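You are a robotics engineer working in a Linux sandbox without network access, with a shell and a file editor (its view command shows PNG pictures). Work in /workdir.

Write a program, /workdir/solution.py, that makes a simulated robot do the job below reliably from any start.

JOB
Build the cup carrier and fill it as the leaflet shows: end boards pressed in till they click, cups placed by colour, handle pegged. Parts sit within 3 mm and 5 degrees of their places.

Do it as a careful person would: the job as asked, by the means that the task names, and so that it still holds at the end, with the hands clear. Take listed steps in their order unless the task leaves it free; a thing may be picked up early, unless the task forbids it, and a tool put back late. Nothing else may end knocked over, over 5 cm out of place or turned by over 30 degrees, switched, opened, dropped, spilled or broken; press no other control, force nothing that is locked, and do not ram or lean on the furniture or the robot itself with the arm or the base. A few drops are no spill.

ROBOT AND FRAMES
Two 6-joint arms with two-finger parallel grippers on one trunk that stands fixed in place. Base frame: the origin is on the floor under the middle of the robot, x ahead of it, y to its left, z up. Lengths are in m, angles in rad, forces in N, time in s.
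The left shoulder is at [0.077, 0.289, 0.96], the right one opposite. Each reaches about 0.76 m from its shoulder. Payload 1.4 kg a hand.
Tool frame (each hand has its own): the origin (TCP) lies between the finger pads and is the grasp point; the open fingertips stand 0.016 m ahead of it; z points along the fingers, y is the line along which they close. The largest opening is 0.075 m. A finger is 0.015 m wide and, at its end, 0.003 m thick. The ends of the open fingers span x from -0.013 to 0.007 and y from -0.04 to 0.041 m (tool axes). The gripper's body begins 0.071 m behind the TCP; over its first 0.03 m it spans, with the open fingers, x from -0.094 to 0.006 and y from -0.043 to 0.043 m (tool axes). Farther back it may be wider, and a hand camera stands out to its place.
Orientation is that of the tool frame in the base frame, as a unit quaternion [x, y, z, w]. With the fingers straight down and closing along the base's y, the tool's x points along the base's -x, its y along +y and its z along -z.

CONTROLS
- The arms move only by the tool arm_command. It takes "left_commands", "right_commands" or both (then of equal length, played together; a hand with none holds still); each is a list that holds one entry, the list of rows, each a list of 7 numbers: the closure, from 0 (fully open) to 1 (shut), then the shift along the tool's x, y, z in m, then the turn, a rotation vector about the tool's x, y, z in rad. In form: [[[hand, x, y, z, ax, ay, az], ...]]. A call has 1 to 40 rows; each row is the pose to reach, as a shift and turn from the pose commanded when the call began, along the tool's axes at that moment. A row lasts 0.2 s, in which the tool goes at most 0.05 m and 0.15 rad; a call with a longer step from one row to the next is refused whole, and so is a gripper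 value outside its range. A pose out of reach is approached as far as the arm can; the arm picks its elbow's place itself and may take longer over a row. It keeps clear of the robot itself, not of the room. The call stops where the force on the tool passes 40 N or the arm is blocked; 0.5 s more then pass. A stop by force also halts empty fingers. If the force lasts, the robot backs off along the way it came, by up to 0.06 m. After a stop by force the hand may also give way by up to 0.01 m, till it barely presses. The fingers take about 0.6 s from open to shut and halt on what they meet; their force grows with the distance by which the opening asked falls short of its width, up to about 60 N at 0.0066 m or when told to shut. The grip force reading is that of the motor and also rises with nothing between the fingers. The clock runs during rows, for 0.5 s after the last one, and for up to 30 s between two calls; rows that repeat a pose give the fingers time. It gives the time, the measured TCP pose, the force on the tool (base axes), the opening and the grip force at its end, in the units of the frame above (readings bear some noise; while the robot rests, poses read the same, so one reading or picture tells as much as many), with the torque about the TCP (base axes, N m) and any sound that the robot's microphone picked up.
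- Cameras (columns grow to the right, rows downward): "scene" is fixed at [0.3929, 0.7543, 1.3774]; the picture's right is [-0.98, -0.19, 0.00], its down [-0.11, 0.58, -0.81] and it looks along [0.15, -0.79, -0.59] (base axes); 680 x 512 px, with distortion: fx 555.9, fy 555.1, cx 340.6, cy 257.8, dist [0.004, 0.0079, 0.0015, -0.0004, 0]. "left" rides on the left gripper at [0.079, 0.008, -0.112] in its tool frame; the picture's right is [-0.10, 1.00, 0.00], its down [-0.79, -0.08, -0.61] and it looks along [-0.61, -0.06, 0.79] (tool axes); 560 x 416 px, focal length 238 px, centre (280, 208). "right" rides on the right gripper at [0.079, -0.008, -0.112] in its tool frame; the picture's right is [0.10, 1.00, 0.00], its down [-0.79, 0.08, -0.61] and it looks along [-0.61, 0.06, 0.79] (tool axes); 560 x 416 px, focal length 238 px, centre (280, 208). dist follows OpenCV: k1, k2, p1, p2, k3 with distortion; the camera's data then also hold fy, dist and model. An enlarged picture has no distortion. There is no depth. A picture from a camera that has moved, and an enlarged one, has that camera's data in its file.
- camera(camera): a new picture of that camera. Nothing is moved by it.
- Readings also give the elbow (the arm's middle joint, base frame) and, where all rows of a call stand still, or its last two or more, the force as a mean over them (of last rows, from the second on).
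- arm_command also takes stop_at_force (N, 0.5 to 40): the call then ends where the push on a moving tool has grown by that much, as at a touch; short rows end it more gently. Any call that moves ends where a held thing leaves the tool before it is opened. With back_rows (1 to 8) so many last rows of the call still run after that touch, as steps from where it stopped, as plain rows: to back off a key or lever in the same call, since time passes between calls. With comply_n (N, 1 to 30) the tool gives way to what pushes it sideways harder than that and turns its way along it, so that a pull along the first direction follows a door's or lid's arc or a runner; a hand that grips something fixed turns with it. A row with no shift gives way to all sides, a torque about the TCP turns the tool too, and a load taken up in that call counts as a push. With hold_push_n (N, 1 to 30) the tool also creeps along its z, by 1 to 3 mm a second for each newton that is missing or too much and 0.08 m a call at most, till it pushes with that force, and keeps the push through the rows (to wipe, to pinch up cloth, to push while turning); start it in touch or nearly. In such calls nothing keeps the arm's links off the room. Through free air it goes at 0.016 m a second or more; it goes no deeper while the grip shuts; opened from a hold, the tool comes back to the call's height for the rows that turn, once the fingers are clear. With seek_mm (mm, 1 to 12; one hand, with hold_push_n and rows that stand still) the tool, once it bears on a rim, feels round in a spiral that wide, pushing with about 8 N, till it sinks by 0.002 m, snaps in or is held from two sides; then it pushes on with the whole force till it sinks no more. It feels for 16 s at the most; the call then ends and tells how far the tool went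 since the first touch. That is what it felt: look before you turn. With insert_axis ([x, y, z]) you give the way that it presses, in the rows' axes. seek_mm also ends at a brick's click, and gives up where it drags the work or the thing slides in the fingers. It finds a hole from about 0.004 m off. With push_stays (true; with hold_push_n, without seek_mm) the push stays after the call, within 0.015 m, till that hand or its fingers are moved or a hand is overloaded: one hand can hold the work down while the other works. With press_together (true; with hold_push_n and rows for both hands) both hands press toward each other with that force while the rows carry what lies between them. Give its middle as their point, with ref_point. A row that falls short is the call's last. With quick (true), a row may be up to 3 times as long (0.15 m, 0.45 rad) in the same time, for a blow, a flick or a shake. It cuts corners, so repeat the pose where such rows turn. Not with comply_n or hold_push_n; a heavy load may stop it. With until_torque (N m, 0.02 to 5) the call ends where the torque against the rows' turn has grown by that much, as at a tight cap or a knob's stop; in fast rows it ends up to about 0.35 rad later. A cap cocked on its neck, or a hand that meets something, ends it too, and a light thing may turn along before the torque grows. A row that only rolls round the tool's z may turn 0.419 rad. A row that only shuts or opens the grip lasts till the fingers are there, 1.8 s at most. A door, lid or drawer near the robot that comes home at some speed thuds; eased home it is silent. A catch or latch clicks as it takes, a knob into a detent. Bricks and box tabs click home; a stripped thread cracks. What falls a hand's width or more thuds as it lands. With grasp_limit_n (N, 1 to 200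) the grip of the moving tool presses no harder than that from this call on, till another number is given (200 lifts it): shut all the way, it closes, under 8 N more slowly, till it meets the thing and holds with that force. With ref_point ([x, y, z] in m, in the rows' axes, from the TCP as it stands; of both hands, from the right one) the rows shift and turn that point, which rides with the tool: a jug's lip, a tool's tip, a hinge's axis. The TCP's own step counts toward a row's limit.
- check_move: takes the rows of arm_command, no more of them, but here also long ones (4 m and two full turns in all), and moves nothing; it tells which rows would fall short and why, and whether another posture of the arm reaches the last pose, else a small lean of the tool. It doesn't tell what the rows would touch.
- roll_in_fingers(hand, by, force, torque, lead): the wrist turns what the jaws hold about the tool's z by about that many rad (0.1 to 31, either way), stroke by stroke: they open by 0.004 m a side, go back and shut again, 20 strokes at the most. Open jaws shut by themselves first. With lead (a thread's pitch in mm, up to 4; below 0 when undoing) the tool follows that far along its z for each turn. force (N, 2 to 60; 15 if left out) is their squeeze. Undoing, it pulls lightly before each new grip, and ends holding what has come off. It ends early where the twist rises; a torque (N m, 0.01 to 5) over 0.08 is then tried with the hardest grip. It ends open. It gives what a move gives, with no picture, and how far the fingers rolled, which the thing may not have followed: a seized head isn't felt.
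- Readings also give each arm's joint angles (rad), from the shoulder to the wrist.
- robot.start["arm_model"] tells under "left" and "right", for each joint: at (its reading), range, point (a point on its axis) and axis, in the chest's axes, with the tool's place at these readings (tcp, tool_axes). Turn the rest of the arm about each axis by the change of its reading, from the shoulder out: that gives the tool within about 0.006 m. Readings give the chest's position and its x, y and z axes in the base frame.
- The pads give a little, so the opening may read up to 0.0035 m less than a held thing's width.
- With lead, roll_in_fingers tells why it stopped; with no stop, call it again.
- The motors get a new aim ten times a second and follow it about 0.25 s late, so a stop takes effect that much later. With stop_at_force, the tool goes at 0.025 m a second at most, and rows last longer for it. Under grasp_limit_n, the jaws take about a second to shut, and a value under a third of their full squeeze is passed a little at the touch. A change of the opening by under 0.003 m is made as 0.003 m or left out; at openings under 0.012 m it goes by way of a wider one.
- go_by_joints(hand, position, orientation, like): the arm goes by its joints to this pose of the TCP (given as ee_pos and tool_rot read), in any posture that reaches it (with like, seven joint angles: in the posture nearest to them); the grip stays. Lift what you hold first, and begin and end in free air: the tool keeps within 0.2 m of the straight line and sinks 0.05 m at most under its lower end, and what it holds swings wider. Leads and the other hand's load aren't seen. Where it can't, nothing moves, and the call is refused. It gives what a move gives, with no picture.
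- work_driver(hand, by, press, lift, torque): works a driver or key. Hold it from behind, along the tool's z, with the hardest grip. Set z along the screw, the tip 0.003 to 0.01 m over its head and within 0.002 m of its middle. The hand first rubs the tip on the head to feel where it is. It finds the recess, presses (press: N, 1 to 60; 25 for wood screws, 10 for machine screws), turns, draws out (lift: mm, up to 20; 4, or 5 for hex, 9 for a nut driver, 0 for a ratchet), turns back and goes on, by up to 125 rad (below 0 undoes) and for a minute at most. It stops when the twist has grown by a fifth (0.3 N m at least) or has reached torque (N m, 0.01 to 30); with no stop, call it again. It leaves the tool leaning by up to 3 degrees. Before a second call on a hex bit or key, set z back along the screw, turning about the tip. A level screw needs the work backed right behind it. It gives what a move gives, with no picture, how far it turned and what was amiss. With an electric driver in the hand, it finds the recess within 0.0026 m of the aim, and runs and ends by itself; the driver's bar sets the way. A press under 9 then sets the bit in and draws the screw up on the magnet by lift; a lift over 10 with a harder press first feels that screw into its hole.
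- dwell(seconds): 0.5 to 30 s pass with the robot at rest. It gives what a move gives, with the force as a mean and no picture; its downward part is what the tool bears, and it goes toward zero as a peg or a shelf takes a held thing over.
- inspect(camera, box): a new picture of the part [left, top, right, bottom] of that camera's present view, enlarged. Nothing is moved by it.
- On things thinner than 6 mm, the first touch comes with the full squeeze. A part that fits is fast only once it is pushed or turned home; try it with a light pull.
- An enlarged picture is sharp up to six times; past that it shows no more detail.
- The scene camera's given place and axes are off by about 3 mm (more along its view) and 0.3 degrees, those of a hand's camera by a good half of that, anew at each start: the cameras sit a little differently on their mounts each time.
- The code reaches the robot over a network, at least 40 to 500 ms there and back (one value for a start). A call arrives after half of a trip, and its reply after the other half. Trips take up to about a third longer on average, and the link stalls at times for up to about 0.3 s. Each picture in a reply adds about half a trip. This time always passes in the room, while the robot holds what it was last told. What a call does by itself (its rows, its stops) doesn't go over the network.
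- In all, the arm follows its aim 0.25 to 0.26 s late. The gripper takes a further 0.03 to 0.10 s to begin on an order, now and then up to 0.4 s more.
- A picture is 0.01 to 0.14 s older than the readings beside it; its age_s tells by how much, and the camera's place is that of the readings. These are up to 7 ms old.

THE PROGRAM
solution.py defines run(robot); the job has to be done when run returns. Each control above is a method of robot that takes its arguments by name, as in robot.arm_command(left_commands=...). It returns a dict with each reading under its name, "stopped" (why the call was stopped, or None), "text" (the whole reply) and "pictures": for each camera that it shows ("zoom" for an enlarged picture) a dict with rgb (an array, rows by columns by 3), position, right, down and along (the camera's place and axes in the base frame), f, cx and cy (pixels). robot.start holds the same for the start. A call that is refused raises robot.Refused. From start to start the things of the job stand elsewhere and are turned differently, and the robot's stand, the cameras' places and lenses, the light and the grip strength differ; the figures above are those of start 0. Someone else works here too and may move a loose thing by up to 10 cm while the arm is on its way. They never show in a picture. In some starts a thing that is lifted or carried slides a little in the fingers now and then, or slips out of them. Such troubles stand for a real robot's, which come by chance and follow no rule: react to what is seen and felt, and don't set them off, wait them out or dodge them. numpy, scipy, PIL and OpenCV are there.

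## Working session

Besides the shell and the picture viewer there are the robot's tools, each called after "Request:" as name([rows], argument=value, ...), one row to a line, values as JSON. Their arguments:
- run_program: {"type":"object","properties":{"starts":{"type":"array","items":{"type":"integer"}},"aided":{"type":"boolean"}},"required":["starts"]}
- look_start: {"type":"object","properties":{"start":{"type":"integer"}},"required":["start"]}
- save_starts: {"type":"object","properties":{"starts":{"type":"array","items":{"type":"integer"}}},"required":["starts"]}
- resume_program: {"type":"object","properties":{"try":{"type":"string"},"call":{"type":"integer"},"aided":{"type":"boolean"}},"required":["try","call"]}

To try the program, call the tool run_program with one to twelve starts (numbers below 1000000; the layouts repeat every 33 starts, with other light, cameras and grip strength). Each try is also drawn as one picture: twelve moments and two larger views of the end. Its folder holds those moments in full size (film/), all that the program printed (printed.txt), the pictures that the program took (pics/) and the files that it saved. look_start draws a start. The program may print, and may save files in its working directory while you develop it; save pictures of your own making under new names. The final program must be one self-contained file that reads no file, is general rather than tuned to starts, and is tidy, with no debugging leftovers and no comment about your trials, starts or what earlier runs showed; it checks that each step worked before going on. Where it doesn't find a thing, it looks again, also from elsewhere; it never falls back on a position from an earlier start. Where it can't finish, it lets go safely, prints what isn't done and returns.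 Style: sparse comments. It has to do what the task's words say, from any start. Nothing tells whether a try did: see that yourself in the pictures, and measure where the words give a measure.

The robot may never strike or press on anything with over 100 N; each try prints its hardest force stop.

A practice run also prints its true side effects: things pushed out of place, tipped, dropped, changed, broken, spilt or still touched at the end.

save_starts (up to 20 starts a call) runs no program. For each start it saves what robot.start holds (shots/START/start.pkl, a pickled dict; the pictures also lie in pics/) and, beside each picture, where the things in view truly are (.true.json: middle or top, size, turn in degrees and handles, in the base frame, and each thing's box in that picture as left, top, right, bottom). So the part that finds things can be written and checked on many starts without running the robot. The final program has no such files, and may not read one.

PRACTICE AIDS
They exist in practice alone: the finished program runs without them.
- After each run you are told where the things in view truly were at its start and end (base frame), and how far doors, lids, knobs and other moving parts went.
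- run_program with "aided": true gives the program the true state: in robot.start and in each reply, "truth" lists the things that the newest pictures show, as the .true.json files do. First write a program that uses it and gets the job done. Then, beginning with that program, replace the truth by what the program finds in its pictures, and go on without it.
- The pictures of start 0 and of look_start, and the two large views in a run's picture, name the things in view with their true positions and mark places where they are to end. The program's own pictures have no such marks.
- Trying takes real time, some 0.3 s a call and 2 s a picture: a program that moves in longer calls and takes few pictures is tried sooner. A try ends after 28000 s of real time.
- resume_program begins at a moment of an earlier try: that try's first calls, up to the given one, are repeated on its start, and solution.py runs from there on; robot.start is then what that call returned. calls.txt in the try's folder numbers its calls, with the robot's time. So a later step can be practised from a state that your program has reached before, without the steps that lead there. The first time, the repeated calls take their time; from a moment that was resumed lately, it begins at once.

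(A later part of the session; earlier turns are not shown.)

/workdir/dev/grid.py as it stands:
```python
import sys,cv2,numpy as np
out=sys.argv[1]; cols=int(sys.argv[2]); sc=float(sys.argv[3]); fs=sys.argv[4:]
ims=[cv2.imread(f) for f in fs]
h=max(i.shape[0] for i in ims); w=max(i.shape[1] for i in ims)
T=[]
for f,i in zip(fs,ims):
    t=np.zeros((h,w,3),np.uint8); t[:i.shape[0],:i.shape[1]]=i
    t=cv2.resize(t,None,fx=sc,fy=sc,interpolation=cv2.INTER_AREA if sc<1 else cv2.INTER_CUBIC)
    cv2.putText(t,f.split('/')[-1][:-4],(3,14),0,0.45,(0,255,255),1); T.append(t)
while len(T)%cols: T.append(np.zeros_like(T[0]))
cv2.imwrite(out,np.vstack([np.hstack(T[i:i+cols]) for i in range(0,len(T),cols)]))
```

View /workdir/dev/v/a.png

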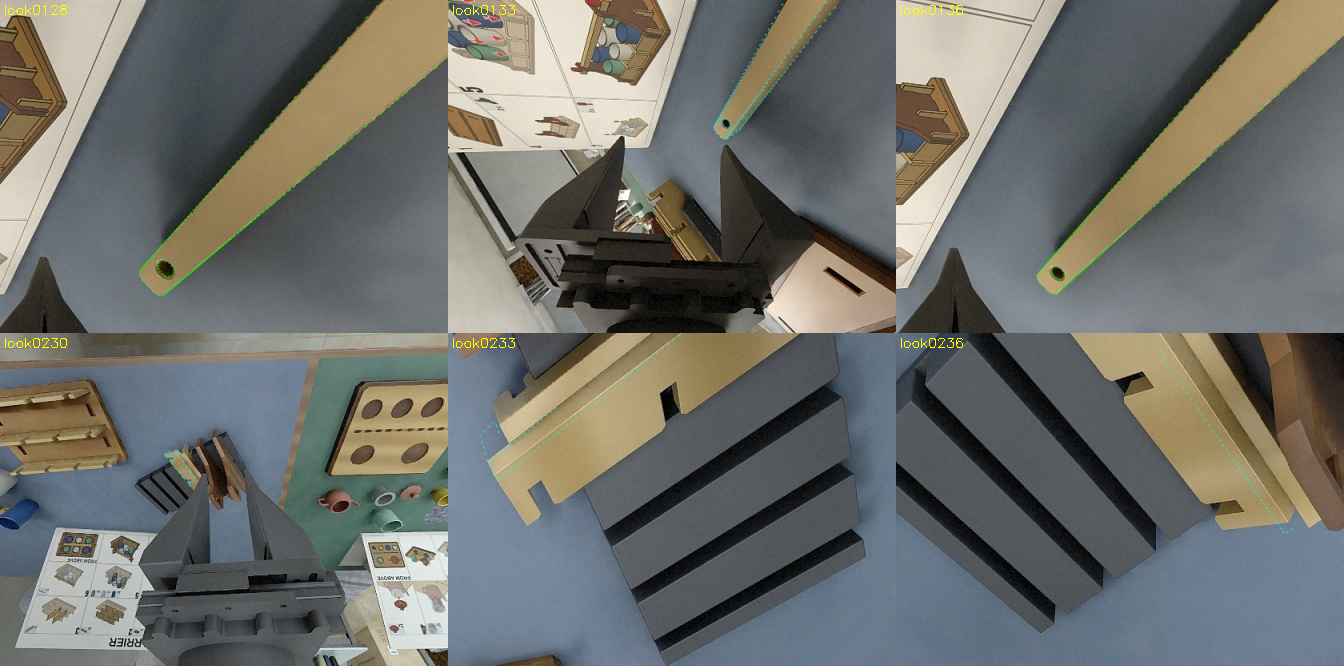

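```bash
cd /workdir/dev; for s in 71 73; do echo "== $s"; grep -v "travel\|checkpoint\|seen\| in \[\|down \[\|pressed\|watch\|again \[\|fallen\|rake inf" ../runs/032_start$s/log.txt | cut -c1-190 | tail -62; done
```

```text
== 71
297 498s      shaken [ 0.1  0.   1.3  0.1 -0.  -0.1] [-0.2  0.   1.8]
299 502s    reply left heard: snap
302 506s look [1.4, 2.2] [0.78, 0.77] 8 [ 0.   0.1  1.4 -0.2 -0.  -0.1] [-0.4  0.3  0.5 -0.1  0.5  0.2] [1.19, 1.2] 0.84 [0.83, 0.85]
307 511s look [1.6, 2.2] [0.79, 0.77] 13 [-0.3 -1.  -1.2  0.1 -0.3 -0. ] [-0.3 -0.1  0.9 -0.   0.1 -0. ] [1.19, 1.19] 0.82 [0.83, 0.82]
307 511s SITS end board 0.0012045575707776742
307 511s PLAN end board left True 2.3 [ -1.7   0.   89.2   0.  154.    0. ] 0.03 0.02184103921695227 [0.7624 0.9491 1.0649 0.9402 1.9079 0.997 ]
312 521s look [1.6] [0.82] 7 [-0.2  0.1  2.2 -0.1  0.4 -0. ] [1.25, 1.26] 0.87 [0.87]
314 522s look [1.8] [0.83] 6 [-0.9  0.2 -0.2 -0.1  0.4  0. ] [1.26, 1.26] 0.85 [0.85]
315 526s at [-1.5 -0.4 -0.4 -0.2 -0.1  0.3]
316 528s shut 0.0072 [-0.5  0.4  0.1 -0.  -0.2 -0. ]
319 534s INJECT end board -1
319 534s UPSET the end board was let go
323 538s again end board 1 0.0 [0.4655 0.4569 0.8416]
326 543s again end board 2 0.0 [0.4655 0.4569 0.8416]
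328 548s again end board 3 0.0 [0.4655 0.4569 0.8416]
328 548s combed 0.42 [447.9 458.3 749.5   7.7  12.4   8.2]
330 556s again end board 4 0.0 [0.4655 0.4569 0.8416]
333 562s again end board 5 0.0 [0.4655 0.4569 0.8416]
333 562s combed 0.39 [425.5 457.4 749.5   6.9  18.3   8.7]
336 575s again end board 6 0.0 [0.4655 0.4569 0.8416]
338 581s again end board 7 0.0 [0.4655 0.4569 0.8416]
338 581s combed 0.66 [ 465.1  455.5  760.    -8.6  123.1 -122.6]
342 601s again end board 8 0.0 [0.4655 0.4569 0.8416]
345 608s again end board 9 0.0 [0.4655 0.4569 0.8416]
345 608s combed 0.73 [465.  454.7 760.9  90.    7.1   6.6]
345 608s SALVAGE end board 5.980885940640526 ('left', array([  0. ,  11. , 112. ,  69.3,  69.3, -69.3]), 0.0053439710975609215, 4.266600226354812)
348 628s look [1.0] [0.77] 2 [ 0.3  0.7 -0.7 -0.  -0.1 -0. ] [1.17, 1.17] 0.82 [0.82]
350 629s look [1.6] [0.77] 1 [ 0.   0.5 -0.1  0.   0.1  0.1] [1.18, 1.18] 0.82 [0.82]
352 633s at [-0.   0.6 -0.9 -0.1  0.1 -0. ]
353 635s shut 0.0371 [ 0.3  0.4 -0.9 -0.1  0.2 -0. ]
354 637s handover 22.3 [18.5  0.  53.1  0.  36.   0. ] [ 0.678  -0.1968  2.6147 -0.5643  1.5197  1.359 ] [ 0.7278 -0.434   2.6466 -0.318   1.3771  0.182 ]
359 661s UPSET the right hand has no clear way
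359 661s handover 22.3 [18.5  0.  53.1  0.  36.   0. ] [ 0.2978 -0.5034  2.4265  0.1244  1.2182  1.0163] [ 0.9692 -0.0502  2.4416 -0.7162  1.5759  0.4178]
361 665s UPSET the right hand has no clear way
361 665s handover 22.3 [18.5  0.  53.1  0.  36.   0. ] [ 0.2766 -0.2407  2.4654 -0.423   1.1002  0.9837] [ 0.8588  0.0449  2.4429 -0.9017  1.5899  0.1759]
363 670s UPSET the right hand has no clear way
365 673s    reply left heard: thud
366 675s    reply left heard: thud, thud
366 675s UPSET the end board had to be put aside
367 675s again end board 1 0.0 [0.3807 0.0549 1.0334]
371 686s again end board 2 0.0 [0.3807 0.0549 1.0334]
375 697s again end board 3 0.0 [0.3807 0.0549 1.0334]
375 697s combed 0.68 [371.7 -10.5 835.6 -51.7 -83.1 -67.3]
379 710s again end board 4 0.0 [0.3807 0.0549 1.0334]
381 714s again end board 5 0.0 [0.3807 0.0549 1.0334]
381 714s combed 0.67 [350.4 117.4 823.9  78.8 -70.1  79.2]
384 727s again end board 6 0.0 [0.3807 0.0549 1.0334]
387 730s again end board 7 0.0 [0.3807 0.0549 1.0334]
387 730s combed 0.63 [473.3  82.  786.7  68.2 -53.4 -59.9]
392 751s again end board 8 0.0 [0.3807 0.0549 1.0334]
395 757s again end board 9 0.0 [0.3807 0.0549 1.0334]
395 757s combed 0.65 [360.1  60.6 790.2 -80.   68.8 -48.2]
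398 775s again end board 10 0.0 [0.3807 0.0549 1.0334]
401 780s again end board 11 0.0 [0.3807 0.0549 1.0334]
401 780s combed 0.66 [441.7  16.1 746.8 -80.1 -17.5  36.1]
404 801s again end board 12 0.0 [0.3807 0.0549 1.0334]
407 804s again end board 13 0.0 [0.3807 0.0549 1.0334]
407 804s combed 0.67 [484.6  84.8 771.  -64.1 -80.5  77.3]
410 827s again end board 14 0.0 [0.3807 0.0549 1.0334]
413 830s again end board 15 0.0 [0.3807 0.0549 1.0334]
413 830s combed 0.66 [347.8  37.5 780.3 -86.9  60.5 -48.1]
415 858s end 1202 229
== 73
448 974s look [1.4] [0.72] 7 [ 1.7 -0.  -2.4  0.1 -0.6 -0. ] [1.1, 1.1] 0.77 [0.77]
450 975s look [2.3] [0.71] 2 [ 0.2 -0.2 -0.3  0.   0.   0. ] [1.1, 1.1] 0.79 [0.79]
451 978s at [-0.3 -0.3 -0.7 -0.1  0.1  0. ]
452 980s shut 0.0372 [-0.5  0.  -0.7 -0.2  0.1  0. ]
460 1004s look [1.8, 1.5] [0.74, 0.69] 16 [ 3.9  0.9  4.6  0.1  0.1 -0.4] [-0.4  1.  -2.1 -0.1 -0.6  0.2] [1.01, 1.06, 1.03] 0.69 [0.76, 0.58]
463 1008s look [1.8, 1.7] [0.74, 0.69] 6 [-1.1  0.1 -1.6  0.1  0.3 -0.2] [ 1.1  0.7  1.1 -0.1 -0.2  0.1] [1.05, 1.05, 1.05] 0.68 [0.75, 0.56]
469 1015s look [1.8, 1.8] [0.75, 0.73] 5 [-1.1 -0.2  0.4  0.1  0.1  0.1] [ 0.1  0.5  0.9 -0.1  0.  -0.1] [1.1, 1.09] 0.72 [0.76, 0.66]
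473 1022s      shaken [ 0.6 -1.4  8.4 -0.2 -0.4 -0. ] [ 1.8 -2.3 -1. ]
476 1024s look [1.8, 1.9] [0.72, 0.74] 8 [-0.   0.4  1.2 -0.2  0.1  0.2] [-0.1  0.1  0.1 -0.1  0.2  0. ] [1.09, 1.09] 0.73 [0.76, 0.67]
484 1038s look [1.8, 2.0] [0.7, 0.75] 8 [ 0.1  0.1  0.7 -0.3  0.2 -0. ] [ 0.1  0.5 -0.8  0.1  0.   0. ] [1.08, 1.08] 0.71 [0.74, 0.66]
489 1048s look [1.8, 2.0] [0.71, 0.75] 8 [-0.3 -0.3  1.  -0.1  0.2 -0.1] [-0.2  0.5 -0.2  0.1  0.1 -0. ] [1.09, 1.08] 0.72 [0.75, 0.68]
494 1058s look [1.8, 2.0] [0.71, 0.74] 8 [-0.2 -0.1  0.1 -0.1  0.   0. ] [ 0.2  0.3  0.6 -0.1 -0.2 -0.1] [1.09, 1.09] 0.72 [0.75, 0.68]
499 1068s look [1.8, 2.0] [0.71, 0.76] 10 [-0.3  0.1 -0.4 -0.1 -0.1  0.1] [ 0.   0.1  0.8 -0.1  0.   0. ] [1.09, 1.09] 0.72 [0.75, 0.69]
504 1074s look [2.2, 2.0] [0.74, 0.76] 8 [-1.2 -1.5  0.3  0.1  0.   0.2] [-0.6 -0.2  0.3 -0.2  0.1  0. ] [1.13, 1.13] 0.76 [0.79, 0.73]
504 1074s SITS end board 0.002585771070672934
507 1080s at [-2.2  0.3 -3.6 -0.5 -0.3  0.2]
508 1082s shut 0.0372 [-1.7  0.  -3.  -0.4 -0.3  0.2]
510 1082s look [1.9, 2.0] [0.73, 0.76] 12 [ 0.8  0.8  0.1  0.1  0.2 -0.2] [ 0.4  0.3 -0.4  0.1 -0.1 -0. ] [1.11, 1.11] 0.74 [0.76, 0.71]
515 1091s look [1.9, 2.0] [0.71, 0.75] 5 [-0.4  0.6 -1.7 -0.1 -0.2 -0. ] [ 0.1  0.1 -0.2 -0.   0.   0.1] [1.09, 1.09] 0.72 [0.75, 0.68]
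520 1101s look [1.9, 2.0] [0.72, 0.76] 8 [ 0.5  0.1  0.9  0.1  0.  -0.1] [ 0.   0.1 -0.6  0.1 -0.   0. ] [1.1, 1.1] 0.73 [0.75, 0.69]
525 1111s look [1.9, 2.0] [0.72, 0.75] 9 [-0.  -0.1 -0.5 -0.   0.1  0.1] [ 0.1 -0.1  0.3 -0.1 -0.1 -0. ] [1.1, 1.1] 0.73 [0.75, 0.7]
530 1122s look [1.9, 2.0] [0.72, 0.74] 5 [ 0.4  0.7  0.   0.1 -0.1 -0.1] [ 0.2  0.2  0.2  0.  -0.   0. ] [1.09, 1.09] 0.73 [0.75, 0.69]
535 1127s look [2.2, 2.0] [0.74, 0.77] 14 [-0.8 -1.2  1.3 -0.1 -0.1  0.2] [-0.5 -0.1  0.7 -0.1  0.1 -0. ] [1.13, 1.13] 0.76 [0.77, 0.74]
535 1127s SITS end board 0.002785383077701712
536 1131s at [-2.2 -0.2 -3.3 -0.3 -0.2 -0.1]
537 1133s shut 0.0372 [-1.8 -0.5 -1.9 -0.3 -0.2  0.1]
539 1133s look [1.8, 2.0] [0.72, 0.76] 4 [ 0.6  0.5 -0.3  0.1  0.1 -0.1] [ 0.3  0.1 -0.2  0.  -0.1 -0. ] [1.1, 1.1] 0.73 [0.75, 0.71]
544 1142s look [1.9, 2.0] [0.71, 0.76] 5 [-0.2  0.  -0.2 -0.1 -0.1 -0.1] [ 0.   0.2 -0.3  0.1 -0.   0. ] [1.09, 1.1] 0.73 [0.76, 0.69]
549 1152s look [1.9, 2.0] [0.72, 0.76] 4 [-0.3 -0.2 -0.4  0.1  0.   0.1] [-0.1 -0.1  0.3 -0.1 -0.  -0. ] [1.1, 1.1] 0.73 [0.75, 0.71]
554 1162s look [1.9, 2.0] [0.73, 0.76] 5 [ 0.7  0.7  0.  -0.   0.  -0. ] [ 0.2  0.  -0.6  0.   0.   0. ] [1.11, 1.11] 0.74 [0.76, 0.71]
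559 1173s look [1.9, 2.0] [0.73, 0.75] 4 [-0.5 -0.4 -0.2 -0.1 -0.   0.1] [-0.2  0.   0.1 -0.  -0.   0. ] [1.1, 1.11] 0.74 [0.76, 0.7]
564 1179s look [2.2, 2.0] [0.75, 0.77] 10 [-1.  -1.5  0.5 -0.1  0.1  0.2] [-0.7 -0.   0.5 -0.   0.1  0. ] [1.15, 1.15] 0.78 [0.8, 0.75]
564 1179s SITS end board 0.0026806038708011098
565 1182s at [-4.5  0.3 -5.7 -0.5 -0.2  0.2]
566 1184s shut 0.0372 [-4.2  0.4 -5.3 -0.4 -0.3  0.6]
568 1184s look [1.9, 2.0] [0.71, 0.75] 6 [ 0.1  1.  -0.8  0.1 -0.1 -0.2] [ 0.4  0.4 -0.4  0.1 -0.2 -0. ] [1.1, 1.09] 0.74 [0.74, 0.73]
573 1194s look [1.9, 2.0] [0.71, 0.75] 6 [ 0.2  0.7 -1.3 -0.1  0.   0. ] [ 0.1 -0.1 -0.4 -0.   0.   0. ] [1.09, 1.1] 0.73 [0.75, 0.7]
578 1204s look [1.9, 2.0] [0.72, 0.76] 6 [ 1.  -0.4  2.   0.1 -0.  -0.1] [-0.  -0.1 -0.1  0.  -0.   0. ] [1.11, 1.11] 0.74 [0.75, 0.72]
583 1214s look [1.9, 2.0] [0.72, 0.75] 4 [-0.1 -0.  -0.1  0.  -0.   0.1] [-0.  -0.   0.2 -0.1 -0.  -0. ] [1.09, 1.09] 0.72 [0.74, 0.68]
585 1220s    reply left heard: snap
588 1224s look [1.9, 2.0] [0.72, 0.77] 6 [ 0.4  0.2  0.2 -0.1 -0.1  0. ] [ 0.3 -0.   0.   0.1  0.  -0.1] [1.12, 1.12] 0.75 [0.76, 0.73]
593 1230s look [2.2, 2.0] [0.74, 0.77] 8 [-0.7 -0.4  0.5  0.4 -0.3 -0.1] [-0.2 -0.2  0.6 -0.3 -0.   0.2] [1.14, 1.13] 0.77 [0.79, 0.74]
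593 1230s SITS end board 0.0008030298493804106
593 1230s PLAN end board left True 0.5 [ -2.8   0.  112.7   0.  172.    0. ] 0.03 0.03 [0.5557 0.5942 1.5496 0.9083 1.6972 0.3411]
596 1240s look [1.5] [0.47] 2 [ 0.8 -0.9  1.3 -0.1 -0.5  0. ] [0.55, 0.46, 0.45] 0.16 [0.16]
596 1240s UPSET the end board is not where it was
597 1240s again end board 1 0.15 [0.4036 0.521  0.805 ]
599 1243s again end board 2 0.12 [0.4064 0.5228 0.805 ]
601 1249s again end board 3 0.12 [0.4064 0.5228 0.805 ]
603 1254s again end board 4 0.12 [0.4064 0.5228 0.805 ]
605 1261s again end board 5 0.12 [0.4064 0.5228 0.805 ]
607 1266s again end board 6 0.05 [0.6175 0.5197 0.805 ]
609 1274s again end board 7 0.04 [0.5037 0.5209 0.805 ]
611 1280s again end board 8 0.04 [0.5037 0.5209 0.805 ]
613 1288s again end board 9 0.04 [0.5037 0.5209 0.805 ]
615 1296s again end board 10 0.05 [0.5038 0.5199 0.805 ]
617 1301s again end board 11 0.13 [0.4053 0.5227 0.805 ]
619 1308s again end board 12 0.15 [0.406  0.5228 0.805 ]
621 1318s again end board 13 0.15 [0.406  0.5228 0.805 ]
623 1326s again end board 14 0.15 [0.406  0.5228 0.805 ]
625 1332s again end board 15 0.15 [0.406  0.5228 0.805 ]
627 1343s end 1827 269
```

```bash
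cd /workdir/dev; R=../runs/032_start73; python grid.py v/a.png 3 0.8 $R/look0596.jpg $R/look0599.jpg $R/look0603.jpg $R/look0617.jpg $R/look0489.jpg ; awk '$1>=440 && $1<=590' $R/log.txt | grep "PLAN\|pressed\|down\|reply" | cut -c1-200; grep "UPSET\|INJECT\|SALV\|PLAN\|nudge" $R/log.txt | cut -c1-150
```

```text
445 958s PLAN end board left True 6.6 [  -0.    -2.8  120.3 -116.4  116.4   20.5] 0.005340715556374395 0.03 [ 0.8916  0.8608  1.0786  1.0066  1.3748 -0.8665]
479 1028s      down [-1.1  0.9  3.8  0.3  0.2 -0.1] [-0.4  0.2 -1.2]
481 1035s      pressed [ 7.3 -4.4 -8.5 -0.4 -1.4 -0.3] [-1.4  3.4 27.2]
485 1040s      down [-0.4  0.2  2.1  0.3 -0.1 -0. ] [-1.9  2.3 -1.8]
486 1044s      pressed [ 7.7 -7.1 -8.6 -0.5 -1.8 -0.2] [-1.7  5.  31. ]
490 1050s      down [-1.3 -0.3  2.3  0.6  0.1 -0.2] [-1.9  2.5 -1.9]
491 1054s      pressed [ 8.9 -7.2 -9.6 -0.9 -1.7 -0.4] [-0.4  3.8 33. ]
495 1060s      down [-0.4 -0.9  1.4  0.4 -0.  -0. ] [-1.   2.  -1.1]
496 1064s      pressed [ 9.2 -7.8 -9.8 -1.1 -1.7 -0.2] [-1.2  3.8 35.8]
511 1084s      down [ 0.2 -1.2 -0.3  0.1 -0.2  0.3] [-0.8  0.8 -1.9]
512 1088s      pressed [  8.3  -7.3 -10.4  -0.7  -1.8  -0.1] [-0.7  3.9 28.6]
516 1093s      down [-0.7 -0.8  2.3  0.4 -0.1  0.2] [0.  1.2 1. ]
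517 1097s      pressed [ 7.5 -6.2 -8.  -0.1 -1.7 -0.1] [-1.4  4.3 31.8]
521 1103s      down [-0.1 -0.4  1.   0.8 -0.3  0.2] [-1.2  2.7 -1.3]
522 1107s      pressed [ 9.  -6.7 -9.4 -0.4 -1.9  0. ] [-1.7  5.1 33.4]
526 1113s      down [-0.2 -0.4  0.7  0.6 -0.2  0.1] [ 1.9 -2.8 -0.6]
527 1118s      pressed [  9.5  -5.3 -10.7  -0.3  -1.9  -0.3] [-1.4  4.2 38. ]
540 1136s      down [-0.4 -0.8  1.1  0.4  0.   0.4] [-1.7  2.8  0.1]
541 1139s      pressed [ 7.8 -6.9 -8.9 -0.5 -1.7  0.1] [-2.5  5.2 28.5]
545 1144s      down [ 0.3  0.1  1.1  0.5 -0.2  0.2] [-1.4  2.4 -1.2]
546 1148s      pressed [ 8.5 -6.1 -9.4 -0.5 -1.9 -0.1] [-0.4  3.9 32.5]
550 1154s      down [-0.3 -0.1  0.5  0.6 -0.5  0.1] [-3.   3.3 -0.1]
551 1158s      pressed [ 9.2 -5.1 -9.4 -0.5 -1.9 -0.2] [-1.5  3.4 35. ]
555 1164s      down [-0.4 -0.2  0.4  0.5 -0.2 -0. ] [ 2.2 -0.5  1.5]
556 1169s      pressed [  8.9  -6.6 -10.7  -0.6  -1.9  -0.2] [-2.1  3.9 36.5]
569 1187s      down [ 0.2 -0.6  0.7  0.5 -0.3  0. ] [ 0.7 -0.8 -1.1]
570 1190s      pressed [ 8.6 -6.3 -9.6 -0.5 -1.8 -0.2] [ 0.7  3.3 30.6]
574 1196s      down [-0.9  0.6  2.9  0.5  0.1  0.2] [-0.8  2.6  1.6]
575 1200s      pressed [ 7.2 -5.7 -7.7 -0.5 -1.6 -0.2] [-1.2  4.8 32.8]
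579 1206s      down [ 0.   0.4  0.4  0.8 -0.2  0.1] [-1.8  2.5 -0.6]
580 1210s      pressed [  9.   -5.8 -10.2  -0.5  -1.8  -0.3] [-0.3  4.1 35.5]
584 1216s      down [-0.5 -0.5  0.7  0.3 -0.1 -0. ] [ 0.  -0.6  0.6]
585 1220s    reply left heard: snap
585 1220s      pressed [  9.4  -6.5 -10.7  -0.7  -1.8  -0.3] [-1.8  4.1 38.1]
32 29s PLAN long slat left True 3.5 [ -2.    0.   44.9   0.  170.    0. ] 0.013672781892277283 0.020001388348651762 [ 0.7797  1.0571  1.0112  0.9788  
43 75s INJECT long slat -1
43 75s UPSET the long slat was let go
63 126s SALVAGE long slat inf None
63 126s nudge 0 0.035 25.7 left
63 126s nudge 0 0.07 8.3 left
63 126s nudge 180 0.035 25.5 left
63 126s nudge 180 0.07 8.6 left
81 196s SALVAGE long slat 6.00012775389009 ('right', array([ 81.1,   5.7,  25. ,  86.8, -28.2, -28.2]), 0.006500389113432903, 3.369218662980999)
109 268s PLAN long slat left True 1.5 [ -2.    0.   37.9   0.  170.    0. ] None 0.013002135819686837 [ 0.7806  1.0654  1.02    0.9631  1.521  -0.7317
143 332s PLAN long slat left True 3.5 [  0.8   0.   44.    0.  180.    0. ] 0.013854741640441173 0.020008110715361287 [ 0.8517  0.9397  1.2516  0.9845
174 394s PLAN long slat left True 3.6 [ -2.    0.   44.9   0.  170.    0. ] 0.013968880881377814 0.020001388348651596 [ 0.718   1.0633  0.9952  1.03  
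209 453s PLAN cross slat left True 5.1 [ 26.5   0.   43.5   0.  175.    0. ] 0.012977499194951893 0.012776152867243679 [0.6449 0.9384 1.2063 0.957  1.
219 477s INJECT cross slat 1
219 477s UPSET the cross slat was let go
233 508s PLAN cross slat left True 3.9 [ 30.3   0.   38.2   0.  162.    0. ] 0.03 0.010583265519539668 [0.6806 0.7711 1.5589 0.5766 1.7885 0.4473]
243 527s UPSET the cross slat was missed
243 527s PLAN cross slat left True 3.9 [ 30.3   0.   38.2   0.  162.    0. ] 0.03 0.010583265519539725 [0.6666 0.7631 1.5962 0.5302 1.7659 0.441 ]
254 543s UPSET the cross slat was missed
267 582s SALVAGE cross slat 5.583194375413185 ('left', array([ 70.,  -7.,  21., -90.,  -0.,  -0.]), 0.006508604108227924, 3.092285284504094)
267 582s nudge 0 0.035 6.8 left
267 582s nudge 0 0.07 6.9 left
267 582s nudge 45 0.035 27.5 left
267 582s nudge 135 0.035 6.9 left
267 582s nudge 180 0.035 6.6 left
267 582s nudge 180 0.07 6.7 left
267 582s nudge 225 0.035 6.8 left
267 582s nudge 225 0.07 6.7 left
267 582s nudge 270 0.035 7.3 left
267 582s nudge 270 0.07 7.8 left
286 662s SALVAGE cross slat 5.130087094354852 ('left', array([ 16., -11.,  21., -90.,  -0.,  -0.]), 0.006574338970758486, 3.0958013800691377)
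315 732s PLAN cross slat right False 6.4 [-65.8   0.   37.9   0.  135.    0. ] None 0.025374251519955423 [-0.188   0.4754  2.424  -0.5269  1.428  -0.0
325 752s PLAN cross slat right True 4.3 [-31.7   0.   38.2   0.  162.    0. ] 0.01524673748949767 0.010892106463205221 [0.8078 0.6202 1.8042 0.5368 1.
362 808s PLAN cross slat left False 8.1 [-65.8   0.   37.9   0.  135.    0. ] 0.010655914736612008 0.016209086492818364 [ 0.4339  0.5571  2.2581 -0.41
384 855s PLAN cross slat left True 3.3 [ 30.3   0.   38.2   0.  162.    0. ] 0.03 0.01126530926803759 [0.6836 0.7862 1.5273 0.5938 1.7918 0.4449]
418 905s PLAN end board left True 2.5 [ -2.8   0.  112.7   0.  172.    0. ] 0.008582707674659277 0.03 [0.5464 0.591  1.5748 0.8764 1.6868 0.3266]
431 930s INJECT end board 1
431 930s UPSET the end board was let go
445 958s PLAN end board left True 6.6 [  -0.    -2.8  120.3 -116.4  116.4   20.5] 0.005340715556374395 0.03 [ 0.8916  0.8608  1.0786  1.0066  1.3748 -
593 1230s PLAN end board left True 0.5 [ -2.8   0.  112.7   0.  172.    0. ] 0.03 0.03 [0.5557 0.5942 1.5496 0.9083 1.6972 0.3411]
596 1240s UPSET the end board is not where it was
```

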